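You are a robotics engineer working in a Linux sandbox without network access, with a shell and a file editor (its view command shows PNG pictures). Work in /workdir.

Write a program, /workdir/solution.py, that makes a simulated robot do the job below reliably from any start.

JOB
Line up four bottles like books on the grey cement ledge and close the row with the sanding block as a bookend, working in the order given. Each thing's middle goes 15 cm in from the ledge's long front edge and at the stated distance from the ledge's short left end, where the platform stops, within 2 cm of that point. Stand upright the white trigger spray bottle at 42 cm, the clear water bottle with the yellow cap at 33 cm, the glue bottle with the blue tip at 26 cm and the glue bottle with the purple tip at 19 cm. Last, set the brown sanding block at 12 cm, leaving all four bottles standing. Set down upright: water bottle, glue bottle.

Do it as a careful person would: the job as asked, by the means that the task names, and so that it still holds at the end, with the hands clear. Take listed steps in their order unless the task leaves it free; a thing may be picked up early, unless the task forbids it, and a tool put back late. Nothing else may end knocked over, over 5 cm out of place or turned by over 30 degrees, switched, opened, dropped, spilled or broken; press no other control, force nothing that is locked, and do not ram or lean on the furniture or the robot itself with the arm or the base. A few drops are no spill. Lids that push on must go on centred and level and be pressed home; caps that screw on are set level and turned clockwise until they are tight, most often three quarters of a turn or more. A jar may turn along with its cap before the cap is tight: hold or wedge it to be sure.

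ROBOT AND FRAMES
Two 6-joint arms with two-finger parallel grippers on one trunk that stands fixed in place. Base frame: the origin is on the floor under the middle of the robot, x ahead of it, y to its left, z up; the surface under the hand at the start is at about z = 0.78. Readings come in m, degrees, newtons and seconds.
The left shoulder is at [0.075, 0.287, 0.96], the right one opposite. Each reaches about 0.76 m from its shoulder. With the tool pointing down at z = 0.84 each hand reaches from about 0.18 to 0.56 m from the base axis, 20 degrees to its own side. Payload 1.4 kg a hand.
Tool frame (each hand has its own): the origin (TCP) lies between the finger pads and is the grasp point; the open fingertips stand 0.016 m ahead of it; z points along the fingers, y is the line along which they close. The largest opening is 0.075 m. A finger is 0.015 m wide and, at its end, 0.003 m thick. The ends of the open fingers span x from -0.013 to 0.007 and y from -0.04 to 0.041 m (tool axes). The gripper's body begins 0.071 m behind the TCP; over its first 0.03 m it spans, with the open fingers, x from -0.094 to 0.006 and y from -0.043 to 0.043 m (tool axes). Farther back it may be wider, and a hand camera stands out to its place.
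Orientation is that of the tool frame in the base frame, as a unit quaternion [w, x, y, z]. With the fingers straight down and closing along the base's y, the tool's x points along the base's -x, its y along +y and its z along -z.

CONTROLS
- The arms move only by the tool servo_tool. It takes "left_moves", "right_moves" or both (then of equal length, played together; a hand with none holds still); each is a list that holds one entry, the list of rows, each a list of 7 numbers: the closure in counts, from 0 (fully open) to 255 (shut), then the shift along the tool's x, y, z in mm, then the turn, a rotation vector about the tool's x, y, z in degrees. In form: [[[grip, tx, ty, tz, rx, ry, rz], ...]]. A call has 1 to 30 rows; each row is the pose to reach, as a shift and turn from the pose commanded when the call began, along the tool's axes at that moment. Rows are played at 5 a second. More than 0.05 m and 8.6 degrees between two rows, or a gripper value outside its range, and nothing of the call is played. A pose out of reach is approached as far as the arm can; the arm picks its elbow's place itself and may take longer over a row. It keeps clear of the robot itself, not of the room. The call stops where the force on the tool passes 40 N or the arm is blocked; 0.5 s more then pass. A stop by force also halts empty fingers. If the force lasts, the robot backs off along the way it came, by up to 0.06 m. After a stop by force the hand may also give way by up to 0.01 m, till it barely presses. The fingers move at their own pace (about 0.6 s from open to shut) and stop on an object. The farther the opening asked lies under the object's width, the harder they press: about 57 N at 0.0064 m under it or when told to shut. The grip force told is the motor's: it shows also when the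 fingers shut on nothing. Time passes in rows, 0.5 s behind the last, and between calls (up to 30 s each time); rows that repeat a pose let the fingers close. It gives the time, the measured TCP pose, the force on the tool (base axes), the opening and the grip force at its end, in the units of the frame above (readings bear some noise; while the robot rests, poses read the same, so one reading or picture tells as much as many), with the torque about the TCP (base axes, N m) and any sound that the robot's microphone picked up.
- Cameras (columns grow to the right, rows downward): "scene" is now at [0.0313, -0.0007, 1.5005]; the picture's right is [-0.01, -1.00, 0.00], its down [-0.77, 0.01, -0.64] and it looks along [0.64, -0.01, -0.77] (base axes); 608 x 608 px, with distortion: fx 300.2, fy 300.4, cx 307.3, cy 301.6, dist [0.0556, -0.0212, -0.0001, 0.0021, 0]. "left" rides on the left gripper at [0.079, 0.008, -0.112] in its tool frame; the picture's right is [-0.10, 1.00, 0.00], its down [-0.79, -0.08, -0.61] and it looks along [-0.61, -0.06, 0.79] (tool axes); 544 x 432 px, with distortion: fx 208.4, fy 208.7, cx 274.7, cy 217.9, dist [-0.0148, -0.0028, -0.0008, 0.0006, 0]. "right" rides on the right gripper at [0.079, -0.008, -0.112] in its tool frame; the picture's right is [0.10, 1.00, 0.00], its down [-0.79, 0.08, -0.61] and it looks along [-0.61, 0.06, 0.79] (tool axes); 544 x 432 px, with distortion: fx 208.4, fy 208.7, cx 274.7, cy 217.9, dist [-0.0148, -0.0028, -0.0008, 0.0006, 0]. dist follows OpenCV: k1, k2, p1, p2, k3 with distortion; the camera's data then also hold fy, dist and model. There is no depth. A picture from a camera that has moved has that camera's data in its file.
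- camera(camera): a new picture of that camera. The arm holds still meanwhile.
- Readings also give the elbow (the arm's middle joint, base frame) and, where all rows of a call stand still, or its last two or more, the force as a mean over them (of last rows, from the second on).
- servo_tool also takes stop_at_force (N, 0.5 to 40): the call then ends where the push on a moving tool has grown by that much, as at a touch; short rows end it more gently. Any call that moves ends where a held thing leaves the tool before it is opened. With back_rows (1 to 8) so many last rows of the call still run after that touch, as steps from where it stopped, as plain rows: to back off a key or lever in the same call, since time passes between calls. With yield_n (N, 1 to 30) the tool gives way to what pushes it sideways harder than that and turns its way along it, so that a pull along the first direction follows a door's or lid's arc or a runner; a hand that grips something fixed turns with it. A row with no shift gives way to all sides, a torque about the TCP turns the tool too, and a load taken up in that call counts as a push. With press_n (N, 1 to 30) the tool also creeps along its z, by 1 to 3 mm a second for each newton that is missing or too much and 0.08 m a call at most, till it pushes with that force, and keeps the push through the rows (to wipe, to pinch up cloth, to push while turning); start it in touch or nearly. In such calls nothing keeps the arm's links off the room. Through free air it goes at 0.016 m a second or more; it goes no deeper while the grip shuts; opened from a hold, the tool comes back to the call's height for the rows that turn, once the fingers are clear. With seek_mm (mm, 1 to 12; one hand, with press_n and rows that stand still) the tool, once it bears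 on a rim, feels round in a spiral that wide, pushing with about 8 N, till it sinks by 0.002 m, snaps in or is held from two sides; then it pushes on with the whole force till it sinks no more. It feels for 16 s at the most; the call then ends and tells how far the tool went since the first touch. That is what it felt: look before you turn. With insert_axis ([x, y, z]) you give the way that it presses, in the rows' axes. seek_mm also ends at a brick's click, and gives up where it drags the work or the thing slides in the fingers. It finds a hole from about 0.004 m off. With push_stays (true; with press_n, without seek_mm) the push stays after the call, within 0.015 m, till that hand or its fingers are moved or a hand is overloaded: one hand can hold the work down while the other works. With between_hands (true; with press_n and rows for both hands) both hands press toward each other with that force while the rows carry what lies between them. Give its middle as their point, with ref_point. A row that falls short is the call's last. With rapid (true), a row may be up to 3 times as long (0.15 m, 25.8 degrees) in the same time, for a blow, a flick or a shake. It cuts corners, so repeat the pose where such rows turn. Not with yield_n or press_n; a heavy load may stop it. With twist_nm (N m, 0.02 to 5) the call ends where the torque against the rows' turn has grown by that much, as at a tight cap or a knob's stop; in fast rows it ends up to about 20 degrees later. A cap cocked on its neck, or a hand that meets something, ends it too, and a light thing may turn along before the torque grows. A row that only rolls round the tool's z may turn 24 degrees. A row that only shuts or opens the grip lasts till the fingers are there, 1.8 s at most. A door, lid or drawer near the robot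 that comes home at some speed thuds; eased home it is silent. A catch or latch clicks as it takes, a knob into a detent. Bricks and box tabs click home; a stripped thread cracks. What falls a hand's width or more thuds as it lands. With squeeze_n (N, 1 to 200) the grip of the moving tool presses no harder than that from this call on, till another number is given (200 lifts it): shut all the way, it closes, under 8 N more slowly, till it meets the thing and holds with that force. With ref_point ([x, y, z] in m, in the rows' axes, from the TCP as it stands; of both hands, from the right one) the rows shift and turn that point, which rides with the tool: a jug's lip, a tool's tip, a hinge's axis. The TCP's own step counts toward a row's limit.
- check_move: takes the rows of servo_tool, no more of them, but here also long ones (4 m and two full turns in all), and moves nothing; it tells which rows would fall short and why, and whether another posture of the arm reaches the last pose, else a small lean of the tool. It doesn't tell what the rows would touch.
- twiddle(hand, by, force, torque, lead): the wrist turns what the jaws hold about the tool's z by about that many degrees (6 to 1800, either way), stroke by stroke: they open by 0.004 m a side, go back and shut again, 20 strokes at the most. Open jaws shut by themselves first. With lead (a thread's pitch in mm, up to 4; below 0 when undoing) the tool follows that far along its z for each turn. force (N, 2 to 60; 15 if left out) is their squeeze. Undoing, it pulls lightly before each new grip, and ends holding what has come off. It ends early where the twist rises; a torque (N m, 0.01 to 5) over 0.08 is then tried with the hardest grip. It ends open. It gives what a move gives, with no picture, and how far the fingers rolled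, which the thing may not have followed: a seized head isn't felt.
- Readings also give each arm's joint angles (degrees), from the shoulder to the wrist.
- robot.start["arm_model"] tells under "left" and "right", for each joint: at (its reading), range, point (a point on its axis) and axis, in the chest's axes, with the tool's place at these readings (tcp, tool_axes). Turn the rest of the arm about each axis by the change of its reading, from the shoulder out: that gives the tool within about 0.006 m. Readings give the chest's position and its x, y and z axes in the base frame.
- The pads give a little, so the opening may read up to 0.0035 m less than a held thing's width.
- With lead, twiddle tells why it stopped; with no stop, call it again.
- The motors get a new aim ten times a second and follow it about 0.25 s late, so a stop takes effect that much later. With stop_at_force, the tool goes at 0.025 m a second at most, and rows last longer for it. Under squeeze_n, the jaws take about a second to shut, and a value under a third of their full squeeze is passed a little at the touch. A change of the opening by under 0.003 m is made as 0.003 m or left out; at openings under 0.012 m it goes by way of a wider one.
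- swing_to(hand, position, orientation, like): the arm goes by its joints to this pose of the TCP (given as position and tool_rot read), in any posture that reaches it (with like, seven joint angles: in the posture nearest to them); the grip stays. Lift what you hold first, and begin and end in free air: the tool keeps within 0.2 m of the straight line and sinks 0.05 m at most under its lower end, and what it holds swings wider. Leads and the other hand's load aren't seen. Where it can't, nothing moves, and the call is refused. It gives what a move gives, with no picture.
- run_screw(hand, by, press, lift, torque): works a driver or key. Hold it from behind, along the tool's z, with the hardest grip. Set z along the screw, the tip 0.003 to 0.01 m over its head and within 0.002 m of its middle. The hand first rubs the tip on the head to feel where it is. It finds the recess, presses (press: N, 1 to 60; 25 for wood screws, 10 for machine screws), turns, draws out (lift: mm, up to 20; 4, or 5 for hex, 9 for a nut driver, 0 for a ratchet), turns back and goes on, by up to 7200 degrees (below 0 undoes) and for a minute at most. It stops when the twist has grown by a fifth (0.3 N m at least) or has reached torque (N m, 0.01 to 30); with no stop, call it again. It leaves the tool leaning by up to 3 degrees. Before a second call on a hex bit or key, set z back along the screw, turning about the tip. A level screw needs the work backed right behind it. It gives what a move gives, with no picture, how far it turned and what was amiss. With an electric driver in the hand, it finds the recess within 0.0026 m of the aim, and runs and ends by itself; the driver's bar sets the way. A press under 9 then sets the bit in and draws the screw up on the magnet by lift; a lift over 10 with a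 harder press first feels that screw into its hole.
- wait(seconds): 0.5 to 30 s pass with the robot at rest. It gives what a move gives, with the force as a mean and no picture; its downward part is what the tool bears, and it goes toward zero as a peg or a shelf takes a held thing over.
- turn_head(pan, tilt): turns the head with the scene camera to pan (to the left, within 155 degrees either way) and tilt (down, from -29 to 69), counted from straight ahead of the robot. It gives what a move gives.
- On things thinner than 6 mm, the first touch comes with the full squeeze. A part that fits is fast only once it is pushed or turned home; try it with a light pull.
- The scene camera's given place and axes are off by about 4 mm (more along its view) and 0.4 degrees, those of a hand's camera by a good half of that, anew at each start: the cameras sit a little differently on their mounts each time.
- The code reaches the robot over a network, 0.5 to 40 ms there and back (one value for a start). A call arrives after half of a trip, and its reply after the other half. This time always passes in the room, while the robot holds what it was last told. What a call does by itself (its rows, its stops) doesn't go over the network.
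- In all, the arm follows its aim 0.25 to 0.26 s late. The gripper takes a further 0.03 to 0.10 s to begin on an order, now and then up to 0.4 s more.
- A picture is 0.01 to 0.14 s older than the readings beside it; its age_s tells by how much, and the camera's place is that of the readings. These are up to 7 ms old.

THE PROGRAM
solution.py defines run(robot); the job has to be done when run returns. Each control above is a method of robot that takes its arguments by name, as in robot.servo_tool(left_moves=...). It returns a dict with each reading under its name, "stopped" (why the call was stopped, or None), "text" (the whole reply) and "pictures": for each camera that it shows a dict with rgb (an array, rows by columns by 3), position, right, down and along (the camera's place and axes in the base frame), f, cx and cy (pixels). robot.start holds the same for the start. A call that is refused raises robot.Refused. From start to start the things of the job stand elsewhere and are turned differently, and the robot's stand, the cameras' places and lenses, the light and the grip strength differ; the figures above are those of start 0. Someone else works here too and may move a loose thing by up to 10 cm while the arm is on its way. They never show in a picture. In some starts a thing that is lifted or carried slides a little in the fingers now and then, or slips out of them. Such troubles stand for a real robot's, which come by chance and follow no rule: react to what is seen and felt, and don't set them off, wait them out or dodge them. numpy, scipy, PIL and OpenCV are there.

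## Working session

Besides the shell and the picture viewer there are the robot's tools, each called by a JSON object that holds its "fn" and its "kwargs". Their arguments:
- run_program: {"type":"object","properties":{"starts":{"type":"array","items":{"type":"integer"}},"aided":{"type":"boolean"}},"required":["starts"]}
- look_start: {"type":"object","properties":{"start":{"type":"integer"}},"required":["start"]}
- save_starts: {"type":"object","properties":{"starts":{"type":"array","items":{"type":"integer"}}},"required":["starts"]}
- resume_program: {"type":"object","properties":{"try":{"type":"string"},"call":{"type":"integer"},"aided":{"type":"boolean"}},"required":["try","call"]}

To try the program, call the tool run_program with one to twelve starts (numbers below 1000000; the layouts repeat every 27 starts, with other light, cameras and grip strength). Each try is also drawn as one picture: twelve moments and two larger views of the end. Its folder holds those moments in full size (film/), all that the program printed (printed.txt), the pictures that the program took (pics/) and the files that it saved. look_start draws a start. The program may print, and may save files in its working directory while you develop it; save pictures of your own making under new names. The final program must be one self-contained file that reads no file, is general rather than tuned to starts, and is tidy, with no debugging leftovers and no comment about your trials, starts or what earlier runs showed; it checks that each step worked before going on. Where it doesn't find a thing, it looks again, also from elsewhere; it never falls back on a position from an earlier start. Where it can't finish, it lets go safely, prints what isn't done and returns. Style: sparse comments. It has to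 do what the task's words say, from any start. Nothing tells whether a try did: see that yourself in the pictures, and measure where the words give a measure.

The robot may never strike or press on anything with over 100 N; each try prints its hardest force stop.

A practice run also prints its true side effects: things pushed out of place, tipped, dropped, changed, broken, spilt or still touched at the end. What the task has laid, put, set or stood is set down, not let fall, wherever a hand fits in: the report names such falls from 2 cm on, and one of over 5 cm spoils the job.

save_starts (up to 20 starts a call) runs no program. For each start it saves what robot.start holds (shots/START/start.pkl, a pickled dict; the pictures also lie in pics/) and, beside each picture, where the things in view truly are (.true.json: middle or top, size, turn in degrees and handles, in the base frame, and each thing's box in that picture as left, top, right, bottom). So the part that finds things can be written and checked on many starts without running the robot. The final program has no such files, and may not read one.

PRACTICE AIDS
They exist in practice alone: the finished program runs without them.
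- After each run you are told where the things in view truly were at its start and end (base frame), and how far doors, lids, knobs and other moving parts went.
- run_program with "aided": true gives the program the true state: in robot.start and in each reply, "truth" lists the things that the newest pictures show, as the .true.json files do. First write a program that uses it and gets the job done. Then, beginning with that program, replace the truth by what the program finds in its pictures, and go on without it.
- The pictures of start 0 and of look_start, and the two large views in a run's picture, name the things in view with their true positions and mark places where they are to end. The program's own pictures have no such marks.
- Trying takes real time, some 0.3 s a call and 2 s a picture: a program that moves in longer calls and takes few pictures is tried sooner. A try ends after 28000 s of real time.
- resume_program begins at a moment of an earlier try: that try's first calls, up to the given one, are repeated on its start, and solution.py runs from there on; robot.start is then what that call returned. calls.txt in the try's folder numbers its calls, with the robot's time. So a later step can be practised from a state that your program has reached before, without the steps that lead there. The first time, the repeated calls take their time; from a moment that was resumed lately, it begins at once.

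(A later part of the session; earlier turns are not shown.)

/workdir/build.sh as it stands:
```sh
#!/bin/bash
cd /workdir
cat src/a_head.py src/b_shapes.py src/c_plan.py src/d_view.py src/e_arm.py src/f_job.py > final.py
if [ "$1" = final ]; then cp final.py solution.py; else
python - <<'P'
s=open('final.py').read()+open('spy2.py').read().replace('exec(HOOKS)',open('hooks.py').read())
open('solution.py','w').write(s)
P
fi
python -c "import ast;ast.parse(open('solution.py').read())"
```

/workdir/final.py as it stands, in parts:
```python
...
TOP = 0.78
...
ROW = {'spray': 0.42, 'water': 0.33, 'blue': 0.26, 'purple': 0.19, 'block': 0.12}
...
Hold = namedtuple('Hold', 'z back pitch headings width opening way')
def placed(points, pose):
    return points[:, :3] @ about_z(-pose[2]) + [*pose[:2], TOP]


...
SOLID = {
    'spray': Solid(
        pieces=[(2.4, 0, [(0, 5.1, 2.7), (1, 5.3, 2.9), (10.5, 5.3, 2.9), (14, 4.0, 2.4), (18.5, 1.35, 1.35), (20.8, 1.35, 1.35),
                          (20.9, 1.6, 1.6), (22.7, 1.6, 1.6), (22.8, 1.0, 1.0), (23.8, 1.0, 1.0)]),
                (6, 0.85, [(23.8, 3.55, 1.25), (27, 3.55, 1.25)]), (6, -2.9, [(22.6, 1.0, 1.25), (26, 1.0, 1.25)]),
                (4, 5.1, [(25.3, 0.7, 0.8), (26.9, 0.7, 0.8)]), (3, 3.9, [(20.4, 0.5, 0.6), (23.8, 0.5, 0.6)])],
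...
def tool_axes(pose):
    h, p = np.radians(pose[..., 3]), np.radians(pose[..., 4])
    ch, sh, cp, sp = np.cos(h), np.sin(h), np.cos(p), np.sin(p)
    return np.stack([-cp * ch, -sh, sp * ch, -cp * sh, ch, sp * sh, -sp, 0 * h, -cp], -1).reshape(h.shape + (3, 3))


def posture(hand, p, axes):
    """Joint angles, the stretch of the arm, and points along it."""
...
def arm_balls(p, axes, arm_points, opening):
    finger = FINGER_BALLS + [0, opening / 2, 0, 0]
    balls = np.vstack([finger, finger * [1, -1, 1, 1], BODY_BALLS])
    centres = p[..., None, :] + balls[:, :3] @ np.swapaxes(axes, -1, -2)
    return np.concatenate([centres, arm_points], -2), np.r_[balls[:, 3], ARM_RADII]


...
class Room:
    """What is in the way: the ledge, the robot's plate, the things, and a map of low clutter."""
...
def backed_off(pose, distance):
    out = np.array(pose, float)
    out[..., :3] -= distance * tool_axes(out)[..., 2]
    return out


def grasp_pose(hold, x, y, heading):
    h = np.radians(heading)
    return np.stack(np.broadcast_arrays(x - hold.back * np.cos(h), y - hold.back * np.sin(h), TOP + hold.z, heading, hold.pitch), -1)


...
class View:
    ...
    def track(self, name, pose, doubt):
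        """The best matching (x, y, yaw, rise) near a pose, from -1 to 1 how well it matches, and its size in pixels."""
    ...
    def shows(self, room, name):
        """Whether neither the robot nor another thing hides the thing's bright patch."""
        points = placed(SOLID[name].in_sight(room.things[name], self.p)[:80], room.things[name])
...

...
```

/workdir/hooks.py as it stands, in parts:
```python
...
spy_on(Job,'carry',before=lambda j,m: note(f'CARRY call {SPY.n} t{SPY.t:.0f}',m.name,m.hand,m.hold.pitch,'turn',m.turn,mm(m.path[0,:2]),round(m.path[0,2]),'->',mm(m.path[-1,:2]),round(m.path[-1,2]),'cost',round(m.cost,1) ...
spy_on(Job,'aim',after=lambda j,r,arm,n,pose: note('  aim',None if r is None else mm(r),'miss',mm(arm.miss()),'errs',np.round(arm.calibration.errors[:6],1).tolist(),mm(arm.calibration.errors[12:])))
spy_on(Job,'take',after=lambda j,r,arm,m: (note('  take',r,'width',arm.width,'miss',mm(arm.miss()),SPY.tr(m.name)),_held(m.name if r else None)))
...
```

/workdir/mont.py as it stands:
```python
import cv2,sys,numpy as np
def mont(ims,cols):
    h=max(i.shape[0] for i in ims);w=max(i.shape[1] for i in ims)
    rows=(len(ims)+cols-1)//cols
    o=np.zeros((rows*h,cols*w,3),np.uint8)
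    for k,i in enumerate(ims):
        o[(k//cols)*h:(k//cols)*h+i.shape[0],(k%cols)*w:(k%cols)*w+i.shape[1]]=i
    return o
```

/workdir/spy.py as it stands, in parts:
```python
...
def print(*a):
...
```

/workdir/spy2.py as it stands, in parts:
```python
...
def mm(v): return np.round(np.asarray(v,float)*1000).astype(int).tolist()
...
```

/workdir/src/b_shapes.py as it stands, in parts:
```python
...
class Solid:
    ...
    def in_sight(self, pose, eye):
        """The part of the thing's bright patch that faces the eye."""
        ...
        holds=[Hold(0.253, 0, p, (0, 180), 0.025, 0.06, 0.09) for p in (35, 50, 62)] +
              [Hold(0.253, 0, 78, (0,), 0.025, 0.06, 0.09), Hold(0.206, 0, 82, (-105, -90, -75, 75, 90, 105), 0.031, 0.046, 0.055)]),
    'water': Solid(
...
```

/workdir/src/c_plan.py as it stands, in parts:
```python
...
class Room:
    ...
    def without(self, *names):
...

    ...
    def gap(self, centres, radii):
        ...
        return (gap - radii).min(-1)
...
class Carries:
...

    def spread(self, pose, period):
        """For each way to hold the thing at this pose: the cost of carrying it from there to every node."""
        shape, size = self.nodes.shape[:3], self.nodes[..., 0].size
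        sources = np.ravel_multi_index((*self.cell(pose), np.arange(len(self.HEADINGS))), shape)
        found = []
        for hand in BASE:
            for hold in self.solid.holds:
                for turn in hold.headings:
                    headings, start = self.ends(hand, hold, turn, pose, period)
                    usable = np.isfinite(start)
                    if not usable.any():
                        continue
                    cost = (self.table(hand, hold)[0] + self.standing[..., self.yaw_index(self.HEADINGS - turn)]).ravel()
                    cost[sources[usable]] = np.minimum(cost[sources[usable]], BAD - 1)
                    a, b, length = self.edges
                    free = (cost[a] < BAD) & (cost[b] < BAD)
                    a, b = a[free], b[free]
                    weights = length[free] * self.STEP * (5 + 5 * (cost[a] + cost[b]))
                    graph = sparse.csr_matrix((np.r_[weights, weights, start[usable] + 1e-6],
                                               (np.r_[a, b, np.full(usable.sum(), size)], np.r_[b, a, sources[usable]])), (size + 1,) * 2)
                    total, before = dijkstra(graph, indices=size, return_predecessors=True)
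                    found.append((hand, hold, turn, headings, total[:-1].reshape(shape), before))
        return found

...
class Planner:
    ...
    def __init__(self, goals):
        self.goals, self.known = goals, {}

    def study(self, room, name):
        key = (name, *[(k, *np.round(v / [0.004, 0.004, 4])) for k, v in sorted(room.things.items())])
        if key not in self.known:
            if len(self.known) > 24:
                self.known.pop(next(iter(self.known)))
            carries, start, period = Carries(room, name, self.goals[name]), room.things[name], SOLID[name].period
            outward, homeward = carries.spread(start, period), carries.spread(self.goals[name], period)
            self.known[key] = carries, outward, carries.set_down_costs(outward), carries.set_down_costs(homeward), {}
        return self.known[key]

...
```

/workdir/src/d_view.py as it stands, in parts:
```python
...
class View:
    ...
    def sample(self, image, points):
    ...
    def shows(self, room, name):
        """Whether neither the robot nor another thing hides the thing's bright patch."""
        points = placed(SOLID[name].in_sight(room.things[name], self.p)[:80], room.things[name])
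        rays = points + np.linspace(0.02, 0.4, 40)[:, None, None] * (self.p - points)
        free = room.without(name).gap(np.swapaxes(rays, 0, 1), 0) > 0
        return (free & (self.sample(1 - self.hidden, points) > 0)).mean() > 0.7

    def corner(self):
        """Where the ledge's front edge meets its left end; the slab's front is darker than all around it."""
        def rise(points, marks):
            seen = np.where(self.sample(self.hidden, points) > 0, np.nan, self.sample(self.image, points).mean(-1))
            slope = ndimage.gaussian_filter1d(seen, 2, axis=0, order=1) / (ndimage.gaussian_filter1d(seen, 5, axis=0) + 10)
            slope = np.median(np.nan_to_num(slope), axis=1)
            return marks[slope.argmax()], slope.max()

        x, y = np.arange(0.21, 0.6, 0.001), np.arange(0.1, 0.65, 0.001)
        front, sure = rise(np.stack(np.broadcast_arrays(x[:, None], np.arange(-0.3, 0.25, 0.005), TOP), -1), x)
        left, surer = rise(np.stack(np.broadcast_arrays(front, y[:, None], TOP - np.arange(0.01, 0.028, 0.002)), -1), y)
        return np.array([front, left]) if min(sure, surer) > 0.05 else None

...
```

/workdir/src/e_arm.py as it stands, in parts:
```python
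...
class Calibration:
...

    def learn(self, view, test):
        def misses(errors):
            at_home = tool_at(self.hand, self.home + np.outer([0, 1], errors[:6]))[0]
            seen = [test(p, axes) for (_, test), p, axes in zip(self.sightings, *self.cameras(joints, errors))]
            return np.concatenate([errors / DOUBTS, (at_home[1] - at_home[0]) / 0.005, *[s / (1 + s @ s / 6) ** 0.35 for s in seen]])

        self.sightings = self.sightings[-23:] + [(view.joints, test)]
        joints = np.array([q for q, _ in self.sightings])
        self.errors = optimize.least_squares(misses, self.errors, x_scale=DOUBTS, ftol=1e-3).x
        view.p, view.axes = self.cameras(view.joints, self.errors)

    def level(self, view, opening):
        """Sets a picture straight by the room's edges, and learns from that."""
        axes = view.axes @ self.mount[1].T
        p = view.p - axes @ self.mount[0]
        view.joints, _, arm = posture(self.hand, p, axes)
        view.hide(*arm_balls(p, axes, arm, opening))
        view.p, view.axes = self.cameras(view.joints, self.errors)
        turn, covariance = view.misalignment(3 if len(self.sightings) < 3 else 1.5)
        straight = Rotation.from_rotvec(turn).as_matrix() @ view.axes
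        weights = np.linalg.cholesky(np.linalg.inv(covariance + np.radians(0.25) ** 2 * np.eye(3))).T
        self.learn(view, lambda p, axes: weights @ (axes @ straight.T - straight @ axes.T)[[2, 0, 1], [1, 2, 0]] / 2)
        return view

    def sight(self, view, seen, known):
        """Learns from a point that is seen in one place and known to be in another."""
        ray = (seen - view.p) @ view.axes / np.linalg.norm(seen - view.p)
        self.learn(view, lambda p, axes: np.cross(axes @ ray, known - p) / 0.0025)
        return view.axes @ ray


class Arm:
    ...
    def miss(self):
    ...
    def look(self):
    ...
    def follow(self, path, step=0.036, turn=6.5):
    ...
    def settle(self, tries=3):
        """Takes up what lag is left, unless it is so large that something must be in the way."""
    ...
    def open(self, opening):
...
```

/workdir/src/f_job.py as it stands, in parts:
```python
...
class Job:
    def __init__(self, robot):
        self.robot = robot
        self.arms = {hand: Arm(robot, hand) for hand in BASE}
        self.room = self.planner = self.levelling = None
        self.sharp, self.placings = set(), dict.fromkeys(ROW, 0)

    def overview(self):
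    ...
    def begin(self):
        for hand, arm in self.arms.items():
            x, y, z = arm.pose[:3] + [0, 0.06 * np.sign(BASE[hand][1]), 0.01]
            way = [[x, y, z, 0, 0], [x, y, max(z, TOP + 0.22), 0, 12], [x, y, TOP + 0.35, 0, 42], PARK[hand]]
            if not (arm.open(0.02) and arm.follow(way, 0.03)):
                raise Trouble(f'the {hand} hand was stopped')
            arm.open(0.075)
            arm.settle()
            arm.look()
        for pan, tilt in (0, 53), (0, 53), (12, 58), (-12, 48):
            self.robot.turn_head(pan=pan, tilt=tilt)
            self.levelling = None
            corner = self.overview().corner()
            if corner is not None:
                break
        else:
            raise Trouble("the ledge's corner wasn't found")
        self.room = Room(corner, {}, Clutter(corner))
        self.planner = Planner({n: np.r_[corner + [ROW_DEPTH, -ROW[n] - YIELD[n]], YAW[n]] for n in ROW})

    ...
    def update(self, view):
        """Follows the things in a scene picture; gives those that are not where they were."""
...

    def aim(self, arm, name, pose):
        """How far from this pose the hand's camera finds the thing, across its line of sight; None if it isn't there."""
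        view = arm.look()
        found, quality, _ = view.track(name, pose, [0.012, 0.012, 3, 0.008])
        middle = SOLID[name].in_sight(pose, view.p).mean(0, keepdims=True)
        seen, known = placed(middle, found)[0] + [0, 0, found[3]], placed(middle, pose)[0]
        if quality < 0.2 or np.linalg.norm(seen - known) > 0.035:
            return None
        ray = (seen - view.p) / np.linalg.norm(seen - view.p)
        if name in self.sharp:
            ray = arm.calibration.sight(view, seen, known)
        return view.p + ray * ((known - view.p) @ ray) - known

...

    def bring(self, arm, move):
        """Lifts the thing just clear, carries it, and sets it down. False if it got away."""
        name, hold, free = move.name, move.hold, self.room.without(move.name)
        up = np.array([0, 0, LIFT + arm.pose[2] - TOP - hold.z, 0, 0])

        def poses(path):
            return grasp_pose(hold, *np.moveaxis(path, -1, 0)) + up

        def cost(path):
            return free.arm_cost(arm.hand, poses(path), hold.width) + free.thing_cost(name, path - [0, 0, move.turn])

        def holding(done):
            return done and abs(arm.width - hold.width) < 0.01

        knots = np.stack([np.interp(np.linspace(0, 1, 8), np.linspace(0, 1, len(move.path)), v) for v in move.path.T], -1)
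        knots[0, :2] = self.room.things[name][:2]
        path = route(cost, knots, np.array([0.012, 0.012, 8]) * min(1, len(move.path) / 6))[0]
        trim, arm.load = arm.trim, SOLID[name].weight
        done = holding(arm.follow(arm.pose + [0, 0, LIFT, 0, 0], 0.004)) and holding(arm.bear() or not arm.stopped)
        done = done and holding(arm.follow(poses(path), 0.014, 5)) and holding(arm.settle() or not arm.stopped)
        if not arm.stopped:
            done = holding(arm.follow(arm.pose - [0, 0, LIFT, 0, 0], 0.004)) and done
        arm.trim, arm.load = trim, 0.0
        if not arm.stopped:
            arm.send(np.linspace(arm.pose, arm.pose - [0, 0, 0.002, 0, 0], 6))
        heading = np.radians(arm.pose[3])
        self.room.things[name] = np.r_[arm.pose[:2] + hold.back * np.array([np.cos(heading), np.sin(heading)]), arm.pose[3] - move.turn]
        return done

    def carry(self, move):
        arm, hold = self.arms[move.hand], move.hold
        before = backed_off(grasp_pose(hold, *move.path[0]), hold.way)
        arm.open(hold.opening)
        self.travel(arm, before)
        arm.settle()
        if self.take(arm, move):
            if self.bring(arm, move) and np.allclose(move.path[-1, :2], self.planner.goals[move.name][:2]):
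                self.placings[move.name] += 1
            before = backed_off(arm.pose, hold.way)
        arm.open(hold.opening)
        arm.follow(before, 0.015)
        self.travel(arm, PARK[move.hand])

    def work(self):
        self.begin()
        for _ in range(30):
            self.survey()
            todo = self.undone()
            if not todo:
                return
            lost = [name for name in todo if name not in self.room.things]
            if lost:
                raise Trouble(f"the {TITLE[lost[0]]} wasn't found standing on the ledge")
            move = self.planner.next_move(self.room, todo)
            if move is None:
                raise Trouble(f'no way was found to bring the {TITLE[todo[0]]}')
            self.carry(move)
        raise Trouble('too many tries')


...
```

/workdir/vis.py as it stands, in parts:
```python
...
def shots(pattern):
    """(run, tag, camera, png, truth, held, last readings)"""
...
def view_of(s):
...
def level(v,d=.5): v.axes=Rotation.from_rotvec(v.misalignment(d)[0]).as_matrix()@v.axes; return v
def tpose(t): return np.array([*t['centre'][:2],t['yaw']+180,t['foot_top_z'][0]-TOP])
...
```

View /workdir/v/a.png

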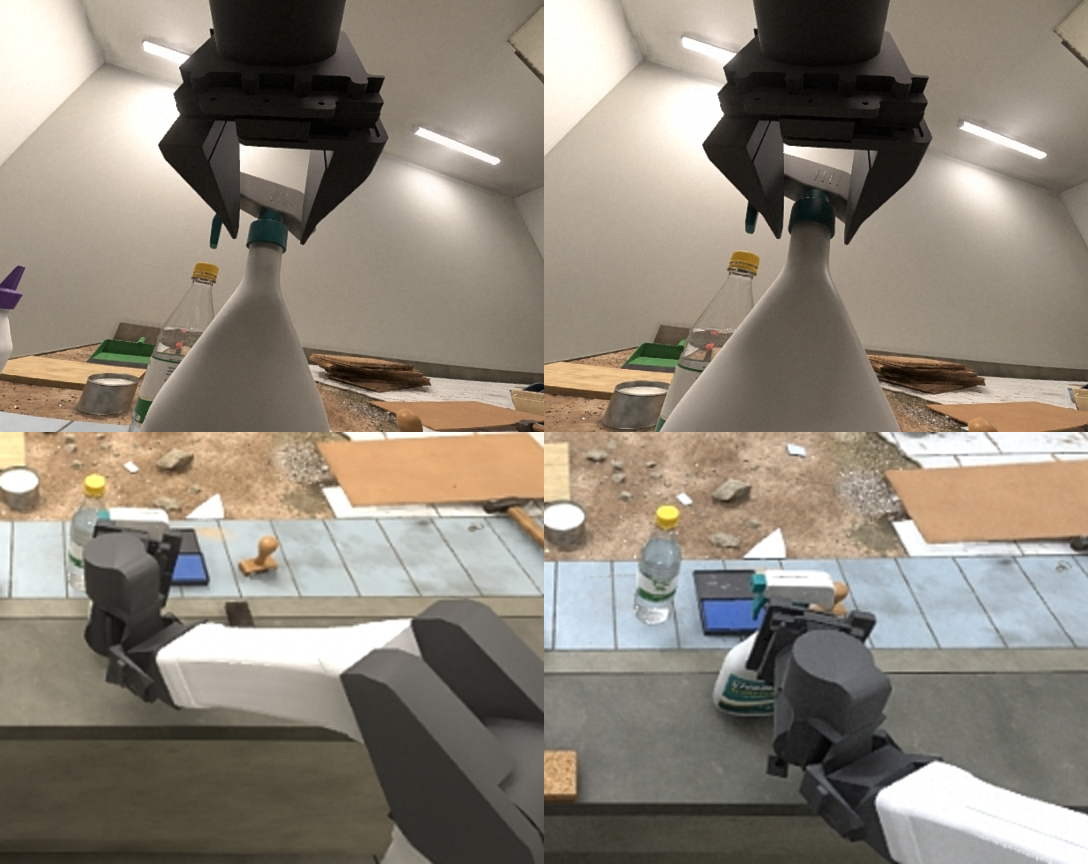

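```bash
cd /workdir; cat > t17.py <<'E'
from vis import *
S=SOLID['spray']
skin=placed(S.skin,(0.5,0,90)); zz=S.skin[:,2]; xx=S.skin[:,0]
parts={'head':(zz>0.2255)&(xx<-0.017)|(zz>0.2375),'trig':(xx>0.03)&(zz>0.2)&(zz<0.2375),'body':zz<0.18}
for z in (0.206,0.2,0.195,0.19):
  for back in (0,0.005):
    out=[]
    for turn in (-105,-90,-75):
        h=Hold(z,back,82,(0,),0.03,0.046,0.055); g=grasp_pose(h,0.5,0,90+turn)
        P=np.stack([backed_off(g,d) for d in np.linspace(0,0.05,11)]); A=tool_axes(P)
        c,r=arm_balls(P[:,:3],A,posture('right',P[:,:3],A)[2],0.046)
        c=c[:,:16].reshape(-1,3); r=np.tile(r[:16],11)
        out.append({k:int(1000*(np.linalg.norm(skin[m][:1500,None]-c,axis=-1)-r).min()) for k,m in parts.items()})
    print(z,back,*out)
E
python t17.py; grep -n "collar\|0.206\|0.217" parts/*.py | head
```

```text
0.206 0 {'head': -2, 'trig': -1, 'body': 20} {'head': 0, 'trig': 2, 'body': 20} {'head': -3, 'trig': 3, 'body': 20}
0.206 0.005 {'head': 2, 'trig': 0, 'body': 20} {'head': 4, 'trig': 4, 'body': 20} {'head': -1, 'trig': 4, 'body': 20}
0.2 0 {'head': 0, 'trig': -1, 'body': 15} {'head': 4, 'trig': 2, 'body': 15} {'head': -2, 'trig': 4, 'body': 15}
0.2 0.005 {'head': 4, 'trig': 0, 'body': 14} {'head': 7, 'trig': 4, 'body': 14} {'head': 2, 'trig': 5, 'body': 15}
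0.195 0 {'head': 2, 'trig': -1, 'body': 10} {'head': 6, 'trig': 3, 'body': 10} {'head': -1, 'trig': 7, 'body': 10}
0.195 0.005 {'head': 6, 'trig': 1, 'body': 9} {'head': 11, 'trig': 5, 'body': 10} {'head': 3, 'trig': 8, 'body': 10}
0.19 0 {'head': 6, 'trig': -1, 'body': 6} {'head': 6, 'trig': 6, 'body': 6} {'head': -1, 'trig': 9, 'body': 6}
0.19 0.005 {'head': 9, 'trig': 2, 'body': 5} {'head': 11, 'trig': 8, 'body': 5} {'head': 2, 'trig': 12, 'body': 6}
```

```bash
cd /workdir; cat > t18.py <<'E'
from vis import *
import itertools
ims=[]
for s in itertools.islice(shots('013_start4'),0,16):
    if s[2]=='scene' and 'take' in s[1]:
        v=level(view_of(s)); things={n:tpose(s[4][n])[:3] for n in ROW}; room=Room(np.array([.29,.36]),things)
        out={}
        for n in ROW:
            p,q,sz=v.track(n,things[n],[0.01,0.01,4,0]); out[n]=(v.shows(room,n),round(q,2),np.round((p[:2]-things[n][:2])*1000).tolist())
        print(s[3][-13:],out)
        im=v.rgb[...,::-1].copy(); im[v.hidden>0]=im[v.hidden>0]//2+np.array([60,0,60],np.uint8)
        ims.append(cv2.resize(im[200:416,240:512],None,fx=2,fy=2))
cv2.imwrite('v/a.png',mont(ims[:2],2))
E
python t18.py
```

```text
020_scene.png {'spray': (np.True_, np.float64(0.72), [3.0, -1.0]), 'water': (np.True_, np.float64(0.83), [5.0, 3.0]), 'blue': (np.True_, np.float64(0.45), [3.0, 4.0]), 'purple': (np.False_, np.float64(0.0), [0.0, 0.0]), 'block': (np.True_, np.float64(0.96), [-1.0, 4.0])}
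050_scene.png {'spray': (np.False_, np.float64(0.15), [2.0, -0.0]), 'water': (np.True_, np.float64(0.84), [5.0, 2.0]), 'blue': (np.True_, np.float64(0.77), [2.0, 6.0]), 'purple': (np.True_, np.float64(0.74), [3.0, 5.0]), 'block': (np.True_, np.float64(0.96), [-1.0, 4.0])}
059_scene.png {'spray': (np.False_, np.float64(0.18), [2.0, -1.0]), 'water': (np.True_, np.float64(0.82), [4.0, 2.0]), 'blue': (np.True_, np.float64(0.77), [2.0, 5.0]), 'purple': (np.True_, np.float64(0.75), [2.0, 5.0]), 'block': (np.True_, np.float64(0.95), [-2.0, 4.0])}
069_scene.png {'spray': (np.False_, np.float64(0.15), [2.0, -1.0]), 'water': (np.True_, np.float64(0.83), [5.0, 2.0]), 'blue': (np.True_, np.float64(0.77), [3.0, 6.0]), 'purple': (np.True_, np.float64(0.75), [3.0, 5.0]), 'block': (np.True_, np.float64(0.96), [-1.0, 4.0])}
081_scene.png {'spray': (np.False_, np.float64(0.17), [1.0, -1.0]), 'water': (np.True_, np.float64(0.83), [4.0, 1.0]), 'blue': (np.True_, np.float64(0.77), [2.0, 4.0]), 'purple': (np.True_, np.float64(0.75), [2.0, 4.0]), 'block': (np.True_, np.float64(0.95), [-2.0, 2.0])}
```

View /workdir/v/a.png

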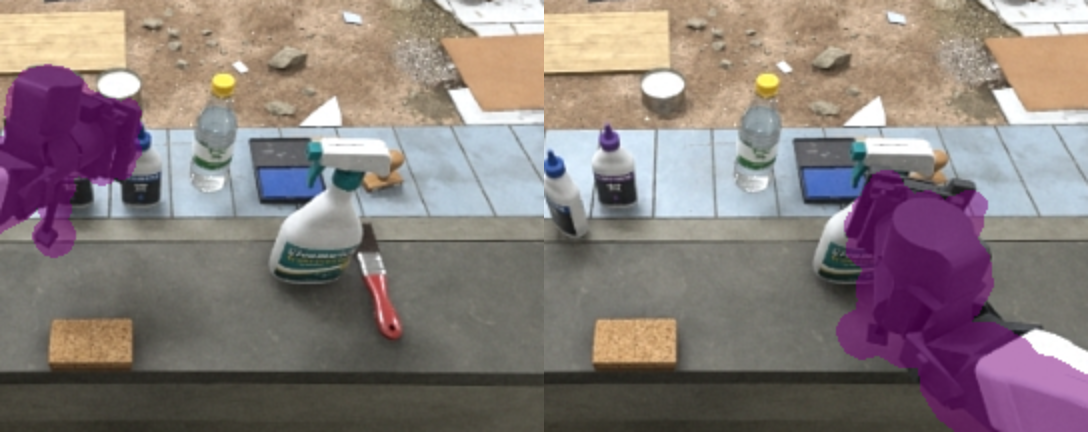

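```bash
cd /workdir; python - <<'E'
import re
def sub(f,a,b):
    s=open(f).read(); assert a in s,(f,a); open(f,'w').write(s.replace(a,b,1))
sub('src/b_shapes.py',"Hold(0.206, 0, 82, (-105, -90, -75, 75, 90, 105), 0.031, 0.046, 0.055)","Hold(0.195, 0.006, 82, (-105, -90, -75, 75, 90, 105), 0.028, 0.046, 0.05)")
sub('src/d_view.py',"""        points = placed(SOLID[name].in_sight(room.things[name], self.p)[:80], room.things[name])
        rays = points + np.linspace(0.02, 0.4, 40)[:, None, None] * (self.p - points)
        free = room.without(name).gap(np.swapaxes(rays, 0, 1), 0) > 0
        return (free & (self.sample(1 - self.hidden, points) > 0)).mean() > 0.7
""","""        points = placed(SOLID[name].in_sight(room.things[name], self.p)[:80], room.things[name])
        rays = points + np.linspace(0.02, 0.4 if self.far else 0.9, 40)[:, None, None] * (self.p - points)
        free = room.without(name).gap(np.swapaxes(rays, 0, 1), 0) > 0
        clear = cv2.erode(1 - self.hidden, np.ones((13, 13)), borderValue=0)
        ahead = (points - self.p) @ self.axes[:, 2] > 0.05
        return free.mean() > 0.7 and (ahead & (self.sample(clear, points) > 0)).mean() > 0.9
""")
sub('src/e_arm.py',"""    def learn(self, view, test):""","""    def learn(self, view, tests):""")
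sub('src/e_arm.py',"""        self.sightings = self.sightings[-23:] + [(view.joints, test)]""","""        self.sightings = self.sightings[-50:] + [(view.joints, test) for test in tests]""")
sub('src/e_arm.py',"""        self.learn(view, lambda p, axes: weights @ (axes @ straight.T - straight @ axes.T)[[2, 0, 1], [1, 2, 0]] / 2)""","""        self.learn(view, [lambda p, axes: weights @ (axes @ straight.T - straight @ axes.T)[[2, 0, 1], [1, 2, 0]] / 2])""")
sub('src/e_arm.py',"""    def sight(self, view, seen, known):
        \"\"\"Learns from a point that is seen in one place and known to be in another.\"\"\"
        ray = (seen - view.p) @ view.axes / np.linalg.norm(seen - view.p)
        self.learn(view, lambda p, axes: np.cross(axes @ ray, known - p) / 0.0025)
        return view.axes @ ray
""","""    def sight(self, view, marks):
        \"\"\"Learns from points whose places are known and whose rays, in the camera's axes, were seen.\"\"\"
        def test(ray, point):
            return lambda p, axes: np.cross(axes @ ray, point - p) / (0.002 + 0.005 * np.linalg.norm(point - p))

        self.learn(view, [test(*mark) for mark in marks])
""")
sub('src/d_view.py',"""    def corner(self):""","""    def bearing(self, name, pose):
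        \"\"\"The ray, in the camera's axes, to the thing's bright patch, and where that should be; None if it isn't near.\"\"\"
        found, quality, size = self.track(name, pose, [0.012, 0.012, 3, 0.008])
        middle = SOLID[name].in_sight(pose, self.p).mean(0, keepdims=True)
        ray, point = placed(middle, found)[0] + [0, 0, found[3]] - self.p, placed(middle, pose)[0]
        if quality < 0.2 or size < 30 or np.linalg.norm(self.p + ray - point) > 0.035:
            return None
        return ray @ self.axes / np.linalg.norm(ray), point

    def corner(self):""")
sub('src/c_plan.py',"""    def spread(self, pose, period):""","""    def spread(self, pose, period, shunned=()):""")
sub('src/c_plan.py',"""                    if not usable.any():""","""                    if not usable.any() or (hand, hold, turn) in shunned:""")
sub('src/c_plan.py',"""        self.goals, self.known = goals, {}
""","""        self.goals, self.known, self.shunned = goals, {}, {name: set() for name in goals}

    def shun(self, move):
        self.shunned[move.name].add((move.hand, move.hold, move.turn))
        self.known.clear()
""")
sub('src/c_plan.py',"""carries.spread(start, period), carries.spread(self.goals[name], period)""","""carries.spread(start, period, self.shunned[name]), carries.spread(self.goals[name], period)""")
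s=open('src/f_job.py').read()
a=s.index("    def aim(self"); b=s.index("    def bring(self")
s=s[:a]+'''    def aim(self, arm, name):
        """How far from its known place the hand's camera finds the thing, across its line of sight; None if it isn't there."""
        view, things = arm.look(), self.room.things
        marks = {n: view.bearing(n, things[n]) for n in things if n == name or view.shows(self.room, n)}
        if marks[name] is None:
            return None
        arm.calibration.sight(view, [mark for n, mark in marks.items() if mark and n in self.sharp])
        ray, reach = view.axes @ marks[name][0], marks[name][1] - view.p
        return ray * (reach @ ray) - reach

    def take(self, arm, move):
        """Goes in by steps, looking before each, and closes the fingers on the thing. False if it was not to be had."""
        name, hold = move.name, move.hold
        if self.update(self.overview()):
            return False
        for here, there in (hold.way, 0.025), (0.025, 0), (0, 0):
            off = self.aim(arm, name)
            if off is None or np.linalg.norm(off) > (0.01 if name in self.sharp and not self.failures else 0.03):
                return False
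            grasp = grasp_pose(hold, *self.room.things[name][:2], move.path[0, 2]) + np.r_[off, 0, 0]
            if not (arm.follow(backed_off(grasp, here), 0.006, 2) and arm.settle(2)):
                return False
            if here > there and not (arm.follow(backed_off(grasp, there), 0.012) and np.linalg.norm(arm.miss()) < 0.011):
                return False
        return arm.open(0) and abs(arm.width - hold.width) < 0.008

'''+s[b:]
s=s.replace("[[x, y, z, 0, 0], [x, y, max(z, TOP + 0.22), 0, 12]","[[x, y, z, 0, 10], [x, y, max(z, TOP + 0.22), 0, 18]")
s=s.replace("""        self.sharp, self.placings = set(), dict.fromkeys(ROW, 0)""","""        self.sharp, self.placings, self.failures = set(), dict.fromkeys(ROW, 0), 0""")
s=s.replace("""            before = backed_off(arm.pose, hold.way)
        arm.open""","""            before, self.failures = backed_off(arm.pose, hold.way), 0
        else:
            self.failures += 1
            if self.failures > 1:
                self.planner.shun(move)
        arm.open""")
s=s.replace("for _ in range(30):","for _ in range(22):")
open('src/f_job.py','w').write(s)
s=open('hooks.py').read()
s=s.replace("lambda j,r,arm,n,pose:","lambda j,r,arm,n:").replace("'miss',mm(arm.miss()),'errs'","'n',len(arm.calibration.sightings),'miss',mm(arm.miss()),'errs'")
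open('hooks.py','w').write(s)
E
./build.sh
```

```text
(no output)
```

{"fn": "run_program", "kwargs": {"starts": [1,4,5,6], "aided": true}}

```text
start 1: the program ran to its end; ended at 329 s after 204 calls; force stops 0; side effects: none; picture: runs/014_start1/film.png
truly, at the start (base frame, m): spray bottle middle [0.466, -0.203, 0.915], turned -90.0 degrees; cement end top [0.51, 0.13, 0.78], turned -90.0 degrees; water bottle middle [0.57, -0.07, 0.886], turned -90.0 degrees; glue bottle middle [0.58, 0.04, 0.867], turned -90.0 degrees; glue bottle middle [0.58, 0.15, 0.867], turned -90.0 degrees; sanding block middle [0.337, 0.098, 0.795], turned -90.0 degrees; paint brush middle [0.43, -0.3, 0.788], turned 0.0 degrees; spray bottle trigger middle [0.466, -0.167, 1.005], turned to -0.0 degrees (shut 0.0, open 20.0); rubber stamp middle [0.61, -0.36, 0.819], turned -75.0 degrees; ink pad middle [0.64, -0.21, 0.788], turned -90.0 degrees; lid middle [0.57, -0.07, 0.99], turned -90.0 degrees; tile shard middle [0.791, -0.297, 0.775], turned -90.0 degrees; mortar lump middle [0.797, -0.226, 0.783], turned -90.0 degrees
truly, at the end (base frame, m): spray bottle middle [0.466, -0.204, 0.915], turned -90.0 degrees; cement end top [0.51, 0.13, 0.78], turned -90.0 degrees; water bottle middle [0.57, -0.07, 0.886], turned -90.0 degrees; glue bottle middle [0.531, 0.222, 0.867], turned -134.0 degrees; glue bottle middle [0.58, 0.15, 0.867], turned -90.0 degrees; sanding block middle [0.528, 0.338, 0.795], turned -58.0 degrees; spray bottle trigger middle [0.466, -0.167, 1.005], turned to -0.0 degrees (shut 0.0, open 20.0); paint brush middle [0.43, -0.3, 0.788], turned 0.0 degrees
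truly, parts that move: spray bottle trigger turns from 0 (shut) to 20 (open) degrees: -0 at the start, -0 to -0 on the way, -0 at the end
Stopped: no way was found to bring the spray bottle
Not done: spray bottle, water bottle, blue-tipped glue bottle, purple-tipped glue bottle, sanding block
calls 204 time 329 cpu 102

start 4: the program ran to its end; ended at 420 s after 265 calls; force stops 0; side effects: none; picture: runs/014_start4/film.png
truly, at the start (base frame, m): spray bottle middle [0.447, -0.252, 0.915], turned -90.0 degrees; cement end top [0.51, 0.08, 0.78], turned -90.0 degrees; water bottle middle [0.622, -0.125, 0.886], turned -86.0 degrees; glue bottle middle [0.58, -0.01, 0.867], turned -90.0 degrees; glue bottle middle [0.58, 0.1, 0.867], turned -90.0 degrees; sanding block middle [0.322, 0.059, 0.795], turned -90.0 degrees; spray bottle trigger middle [0.447, -0.215, 1.005], turned to -0.0 degrees (shut 0.0, open 20.0); paint brush middle [0.43, -0.35, 0.788], turned 0.0 degrees; rubber stamp middle [0.61, -0.41, 0.819], turned -75.0 degrees; lid middle [0.622, -0.125, 0.99], turned -86.0 degrees
truly, at the end (base frame, m): spray bottle middle [0.436, -0.062, 0.915], turned -1.0 degrees; cement end top [0.51, 0.08, 0.78], turned -90.0 degrees; water bottle middle [0.437, 0.023, 0.886], turned -130.0 degrees; glue bottle middle [0.441, 0.095, 0.868], turned -179.0 degrees; glue bottle middle [0.441, 0.165, 0.867], turned -8.0 degrees; sanding block middle [0.439, 0.242, 0.795], turned -90.0 degrees; paint brush middle [0.43, -0.35, 0.788], turned 0.0 degrees
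truly, parts that move: spray bottle trigger turns from 0 (shut) to 20 (open) degrees: -0 at the start, -0 to -0 on the way, -0 at the end
The row is complete.
calls 265 time 420 cpu 76

start 5: the program ran to its end; ended at 255 s after 146 calls; force stops 0; side effects: none; picture: runs/014_start5/film.png
truly, at the start (base frame, m): spray bottle middle [0.551, -0.138, 0.915], turned -90.0 degrees; cement end top [0.61, 0.08, 0.78], turned -90.0 degrees; water bottle middle [0.686, -0.093, 0.886], turned -180.0 degrees; glue bottle middle [0.68, -0.01, 0.867], turned -90.0 degrees; glue bottle middle [0.68, 0.1, 0.867], turned -90.0 degrees; sanding block middle [0.453, 0.207, 0.795], turned -90.0 degrees; paint brush middle [0.53, -0.35, 0.788], turned 0.0 degrees; spray bottle trigger middle [0.551, -0.102, 1.005], turned to -0.0 degrees (shut 0.0, open 20.0); rubber stamp middle [0.71, -0.41, 0.819], turned -75.0 degrees; ink pad middle [0.74, -0.26, 0.788], turned -90.0 degrees; lid middle [0.686, -0.093, 0.99], turned -180.0 degrees
truly, at the end (base frame, m): spray bottle middle [0.551, -0.138, 0.915], turned -91.0 degrees; cement end top [0.61, 0.08, 0.78], turned -90.0 degrees; water bottle middle [0.686, -0.093, 0.886], turned -180.0 degrees; glue bottle middle [0.569, 0.142, 0.867], turned -115.0 degrees; glue bottle middle [0.68, 0.1, 0.867], turned -90.0 degrees; sanding block middle [0.453, 0.207, 0.795], turned -90.0 degrees; paint brush middle [0.53, -0.35, 0.788], turned 0.0 degrees
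truly, parts that move: spray bottle trigger turns from 0 (shut) to 20 (open) degrees: -0 at the start, -0 to -0 on the way, -0 at the end
Stopped: no way was found to bring the spray bottle
Not done: spray bottle, water bottle, blue-tipped glue bottle, purple-tipped glue bottle, sanding block
calls 146 time 255 cpu 85

start 6: the program ran to its end; ended at 289 s after 175 calls; force stops 0; side effects: none; picture: runs/014_start6/film.png
truly, at the start (base frame, m): spray bottle middle [0.445, -0.206, 0.915], turned -90.0 degrees; cement end top [0.61, 0.13, 0.78], turned -90.0 degrees; water bottle middle [0.719, -0.067, 0.886], turned -1.0 degrees; glue bottle middle [0.68, 0.04, 0.867], turned -90.0 degrees; glue bottle middle [0.68, 0.15, 0.867], turned -90.0 degrees; sanding block middle [0.418, 0.055, 0.795], turned -90.0 degrees; spray bottle trigger middle [0.445, -0.17, 1.005], turned to -0.0 degrees (shut 0.0, open 20.0); paint brush middle [0.53, -0.3, 0.788], turned 0.0 degrees; rubber stamp middle [0.71, -0.36, 0.819], turned -75.0 degrees; ink pad middle [0.74, -0.21, 0.788], turned -90.0 degrees
truly, at the end (base frame, m): spray bottle middle [0.445, -0.207, 0.915], turned -90.0 degrees; cement end top [0.61, 0.13, 0.78], turned -90.0 degrees; water bottle middle [0.719, -0.067, 0.886], turned -1.0 degrees; glue bottle middle [0.597, 0.185, 0.868], turned -135.0 degrees; glue bottle middle [0.68, 0.15, 0.867], turned -90.0 degrees; sanding block middle [0.476, 0.336, 0.795], turned -75.0 degrees; spray bottle trigger middle [0.445, -0.17, 1.005], turned to -0.0 degrees (shut 0.0, open 20.0)
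truly, parts that move: spray bottle trigger turns from 0 (shut) to 20 (open) degrees: -0 at the start, -0 to -0 on the way, -0 at the end
Stopped: no way was found to bring the spray bottle
Not done: spray bottle, water bottle, blue-tipped glue bottle, purple-tipped glue bottle, sanding block
calls 175 time 289 cpu 91
```

```bash
cd /workdir; for s in 1 5; do grep -v "^survey" runs/014_start$s/detail.txt | cut -c1-150 | awk '/CARRY.*spray/{c++} c>=1 && c<=3' | head -24; echo; done; grep -v "^survey\|aim" runs/014_start4/detail.txt | cut -c1-150 | head -50
```

```text
CARRY call 51 t102 spray right 82 turn -105 [468, -205] -16 -> [442, -11] 75 cost 1.8
  aim [0, 0, 0] n 5 miss [-1, 0, -2] errs [-0.2, 0.2, 0.1, -0.0, 0.8, -1.4] [0, 1]
  aim [0, -1, -1] n 8 miss [-2, -1, 0] errs [-0.2, 0.3, 0.1, -0.1, 0.7, -1.4] [-1, 1]
  aim None n 9 miss [-1, -2, -1] errs [-0.2, 0.3, 0.2, -0.2, 0.7, -1.5] [0, 1]
  take False width 0.0459 miss [-1, -2, -1] true [466, -203] foot 0 yaw 90 tilt 0
  left at true [466, -203] foot 0 yaw 90 tilt 0
CARRY call 68 t126 spray right 82 turn -105 [468, -205] -16 -> [442, -11] 75 cost 1.7
  aim [0, 0, 0] n 12 miss [0, 0, -2] errs [-0.3, 0.3, 0.2, -0.2, 0.7, -1.4] [-1, 2]
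  aim [0, -1, -1] n 15 miss [0, 0, 0] errs [-0.3, 0.3, 0.3, -0.2, 0.6, -1.4] [-1, 2]
  aim None n 16 miss [-2, -1, -4] errs [-0.2, 0.3, 0.3, -0.3, 0.6, -1.4] [-1, 2]
  take False width 0.0459 miss [-2, -1, -4] true [466, -203] foot 0 yaw 89 tilt 0
  left at true [466, -203] foot 0 yaw 89 tilt 0
CARRY call 85 t150 blue left 50 turn 75 [582, 42] -15 -> [532, 223] -60 cost 1.5
  aim [0, 0, 0] n 17 miss [1, 1, -2] errs [-0.6, -0.8, 1.1, -2.5, 2.4, -3.4] [-2, -1]
  aim [1, 2, 1] n 20 miss [1, 2, -1] errs [-0.5, -0.6, 0.9, -2.3, 2.4, -3.6] [-2, -2]
  aim [0, 1, 0] n 23 miss [0, -1, 2] errs [-0.5, -0.5, 0.8, -2.3, 2.4, -3.6] [-3, -2]
  take True width 0.0285 miss [1, -1, 2] true [580, 39] foot 0 yaw 90 tilt 1
  bear True 3.1 miss [1, -1, -1] true [579, 42] foot 11 yaw 90 tilt 1
  bring True width 0.0285 miss [1, 0, 3] true [530, 221] foot 0 yaw 46 tilt 1 believed [2, 2, -1]
  left at true [531, 222] foot 0 yaw 46 tilt 0
CARRY call 117 t207 spray right 82 turn -90 [467, -205] -2 -> [442, -86] 45 cost 1.0
  aim [0, 1, 0] n 19 miss [0, 0, -1] errs [-0.2, 0.3, 0.4, -0.4, 0.6, -1.4] [-1, 2]
  aim [1, -1, -1] n 22 miss [1, 0, -3] errs [-0.2, 0.2, 0.6, -0.6, 0.6, -1.4] [-1, 2]
  aim None n 23 miss [0, 0, -3] errs [-0.2, 0.2, 0.5, -0.5, 0.6, -1.4] [-1, 2]

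CARRY call 40 t71 spray right 82 turn -105 [561, -141] -17 -> [549, -61] 75 cost 1.6
  aim [-1, -1, 2] n 5 miss [5, -5, -3] errs [0.1, 2.4, -1.2, 2.5, -0.7, 2.5] [2, 0]
  aim [-1, -4, 1] n 8 miss [-1, 0, -1] errs [0.1, 2.6, -1.4, 2.5, -0.7, 2.5] [3, 1]
   !! spray moved [5, 0, 1] tilt 2 in /carry/take call 49 t 87.7
  aim None n 9 miss [-2, -1, 0] errs [0.1, 2.6, -1.4, 2.5, -0.7, 2.5] [3, 1]
  take False width 0.0458 miss [-2, -1, 0] true [556, -138] foot 0 yaw 89 tilt 2
   !! spray moved [-5, 0, -1] tilt 0 in /carry call 52 t 90.5
  left at true [551, -138] foot 0 yaw 89 tilt 0
CARRY call 54 t94 spray right 82 turn -105 [561, -141] -17 -> [549, -61] 75 cost 1.6
  aim [0, 1, 1] n 13 miss [1, -1, -1] errs [0.1, 2.6, -1.4, 2.5, -0.7, 2.5] [4, 0]
  aim [0, -3, -1] n 16 miss [-1, 1, 0] errs [0.1, 2.7, -1.5, 2.5, -0.7, 2.5] [4, 0]
   !! spray moved [5, 0, 1] tilt 2 in /carry/take call 65 t 111.3
  aim None n 17 miss [-2, -1, 0] errs [0.1, 2.7, -1.4, 2.4, -0.7, 2.4] [4, 0]
  take False width 0.0458 miss [-2, -1, 0] true [556, -138] foot 0 yaw 89 tilt 2
   !! spray moved [-5, 0, -1] tilt 0 in /carry call 68 t 114.1
  left at true [551, -138] foot 0 yaw 89 tilt 0
CARRY call 70 t118 spray right 82 turn -90 [561, -140] -2 -> [549, -136] 60 cost 0.5
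  aim [-1, 3, 1] n 20 miss [1, 0, -1] errs [0.1, 2.7, -1.5, 2.4, -0.8, 2.5] [5, 0]
  aim [0, -1, 0] n 23 miss [-1, -1, 0] errs [0.1, 2.8, -1.5, 2.3, -0.8, 2.4] [6, 0]
   !! spray moved [5, 0, 1] tilt 2 in /carry/take call 82 t 138.3
  aim None n 24 miss [-1, 0, 1] errs [0.1, 2.8, -1.4, 2.2, -0.8, 2.4] [6, 0]
  take False width 0.0458 miss [-1, 0, 1] true [556, -138] foot 0 yaw 89 tilt 2
   !! spray moved [-5, 1, -1] tilt 0 in /carry call 85 t 141.2
  left at true [551, -138] foot 0 yaw 89 tilt 0

corner [291, 366] [1, 11]
CARRY call 11 t14 blue left 65 turn 90 [585, -6] 0 -> [501, 177] -75 cost 1.7
  take True width 0.028 miss [1, -1, 0] true [580, -10] foot 0 yaw 90 tilt 0
  bear True 3.1 miss [1, 0, -1] true [579, -10] foot 13 yaw 90 tilt 0
  bring True width 0.0274 miss [1, 1, 3] true [500, 180] foot 0 yaw 17 tilt 1 believed [1, -3, -2]
  left at true [500, 177] foot 0 yaw 17 tilt 0
CARRY call 38 t70 spray right 82 turn -105 [450, -253] -16 -> [441, -57] 75 cost 1.8
   !! spray moved [4, 1, 0] tilt 2 in /carry/take call 47 t 84.0
  take False width 0.0459 miss [-2, -1, -3] true [451, -251] foot 0 yaw 89 tilt 2
   !! spray moved [-4, 0, 0] tilt 0 in /carry call 50 t 86.9
  left at true [447, -251] foot 0 yaw 89 tilt 0
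CARRY call 52 t90 spray right 82 turn -105 [450, -253] -16 -> [441, -57] 75 cost 1.8
   !! spray moved [4, 0, 0] tilt 2 in /carry/take call 64 t 103.8
  take False width 0.0459 miss [-2, -2, -4] true [451, -251] foot 0 yaw 89 tilt 2
   !! spray moved [-4, 0, 0] tilt 0 in /carry call 67 t 106.6
  left at true [447, -251] foot 0 yaw 89 tilt 0
CARRY call 69 t110 spray left 82 turn -105 [450, -253] -17 -> [441, -72] -15 cost 1.4
  take False width 0.0465 miss [-1, -1, 2] true [447, -251] foot 0 yaw 89 tilt 0
  left at true [447, -251] foot 0 yaw 89 tilt 0
CARRY call 87 t143 spray right 82 turn -90 [450, -252] -1 -> [441, -72] 45 cost 2.3
   !! spray moved [5, 0, 1] tilt 2 in /carry/take call 99 t 165.6
  take True width 0.0322 miss [0, 1, -2] true [453, -253] foot -1 yaw 90 tilt 3
  bear True 7 miss [0, 0, 0] true [451, -254] foot 16 yaw 90 tilt 2
  bring True width 0.0322 miss [-1, -1, -3] true [440, -78] foot -1 yaw 136 tilt 2 believed [1, 6, -1]
  left at true [435, -82] foot 0 yaw 137 tilt 0
CARRY call 112 t188 spray left 62 turn 180 [439, -80] -44 -> [441, -57] 0 cost 0.5
  take True width 0.0238 miss [1, -1, 1] true [435, -82] foot 0 yaw 136 tilt 0
  bear True 7 miss [0, 0, -1] true [432, -78] foot 10 yaw 136 tilt 1
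  bring True width 0.0238 miss [0, -2, 3] true [436, -62] foot 0 yaw 179 tilt 0 believed [5, 5, 1]
  left at true [436, -62] foot 0 yaw 179 tilt 0
CARRY call 140 t227 water right 65 turn 0 [629, -123] 30 -> [441, 33] -15 cost 4.9
  take False width 0.058 miss [2, 0, 4] true [622, -125] foot 0 yaw 94 tilt 0
  left at true [622, -125] foot 0 yaw 94 tilt 0
CARRY call 150 t245 water right 65 turn 0 [629, -123] 30 -> [441, 33] -15 cost 4.9
  take True width 0.03 miss [-1, 1, -3] true [621, -124] foot 0 yaw 94 tilt 1
  bear True 4.3 miss [1, 0, -2] true [622, -123] foot 15 yaw 94 tilt 0
  bring True width 0.03 miss [-1, 0, -1] true [436, 27] foot -1 yaw 50 tilt 2 believed [5, 6, -5]
  left at true [437, 23] foot 0 yaw 50 tilt 0
CARRY call 179 t287 blue left 35 turn 90 [504, 183] -75 -> [441, 102] -90 cost 0.7
  take True width 0.0288 miss [0, 0, 0] true [500, 177] foot 0 yaw 17 tilt 0
  bear True 4.3 miss [1, 0, 1] true [502, 177] foot 16 yaw 17 tilt 0
  bring True width 0.0288 miss [2, 0, 3] true [440, 95] foot 0 yaw 1 tilt 0 believed [1, 7, -1]
  left at true [441, 95] foot 0 yaw 1 tilt 0
CARRY call 209 t333 purple left 50 turn 15 [584, 105] -65 -> [441, 168] 15 cost 4.0
  take True width 0.0288 miss [0, 0, -3] true [580, 100] foot 0 yaw 90 tilt 0
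  bear True 3.3 miss [0, 1, -2] true [580, 100] foot 17 yaw 90 tilt 0
  bring True width 0.0288 miss [-1, 0, 1] true [440, 167] foot 0 yaw 170 tilt 1 believed [1, 1, 10]
  left at true [441, 167] foot 0 yaw 170 tilt 0
CARRY call 239 t379 block left 40 turn 0 [323, 63] -90 -> [441, 248] -90 cost 8.8
  take True width 0.061 miss [-1, -1, 0] true [322, 59] foot 0 yaw 90 tilt 0
```

```bash
cd /workdir; cat > t19.py <<'E'
from vis import *
ims=[]
for run,skip in (('014_start5',(2,8)),('014_start4',(2,8)),('014_start1',(2,8))):
    S=[s for s in shots(run) if s[2]=='right' and 'aim' in s[1]]
    for k in skip:
        s=S[k]; im=cv2.imread(s[3]); print(s[3],tpose(s[4]['spray']),s[4]['spray']['tilt'])
        im=cv2.rotate(im,cv2.ROTATE_180)[70:310,150:390]
        ims.append(cv2.resize((255*(im/255)**0.55).astype(np.uint8),None,fx=1.8,fy=1.8,interpolation=cv2.INTER_CUBIC))
cv2.imwrite('v/a.png',mont(ims[0::2]+ims[1::2],3))
E
python t19.py
```

```text
/workdir/runs/014_start5/pics/062_right.png [ 0.556 -0.138 89.     0.   ] 2
/workdir/runs/014_start5/pics/101_right.png [ 0.556 -0.138 89.     0.   ] 2
/workdir/runs/014_start4/pics/059_right.png [ 0.451 -0.251 89.     0.   ] 2
/workdir/runs/014_start4/pics/119_right.png [ 0.452 -0.251 89.     0.   ] 2
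/workdir/runs/014_start1/pics/078_right.png [ 0.466 -0.203 90.     0.   ] 0
/workdir/runs/014_start1/pics/152_right.png [ 0.466 -0.203 89.     0.   ] 0
```

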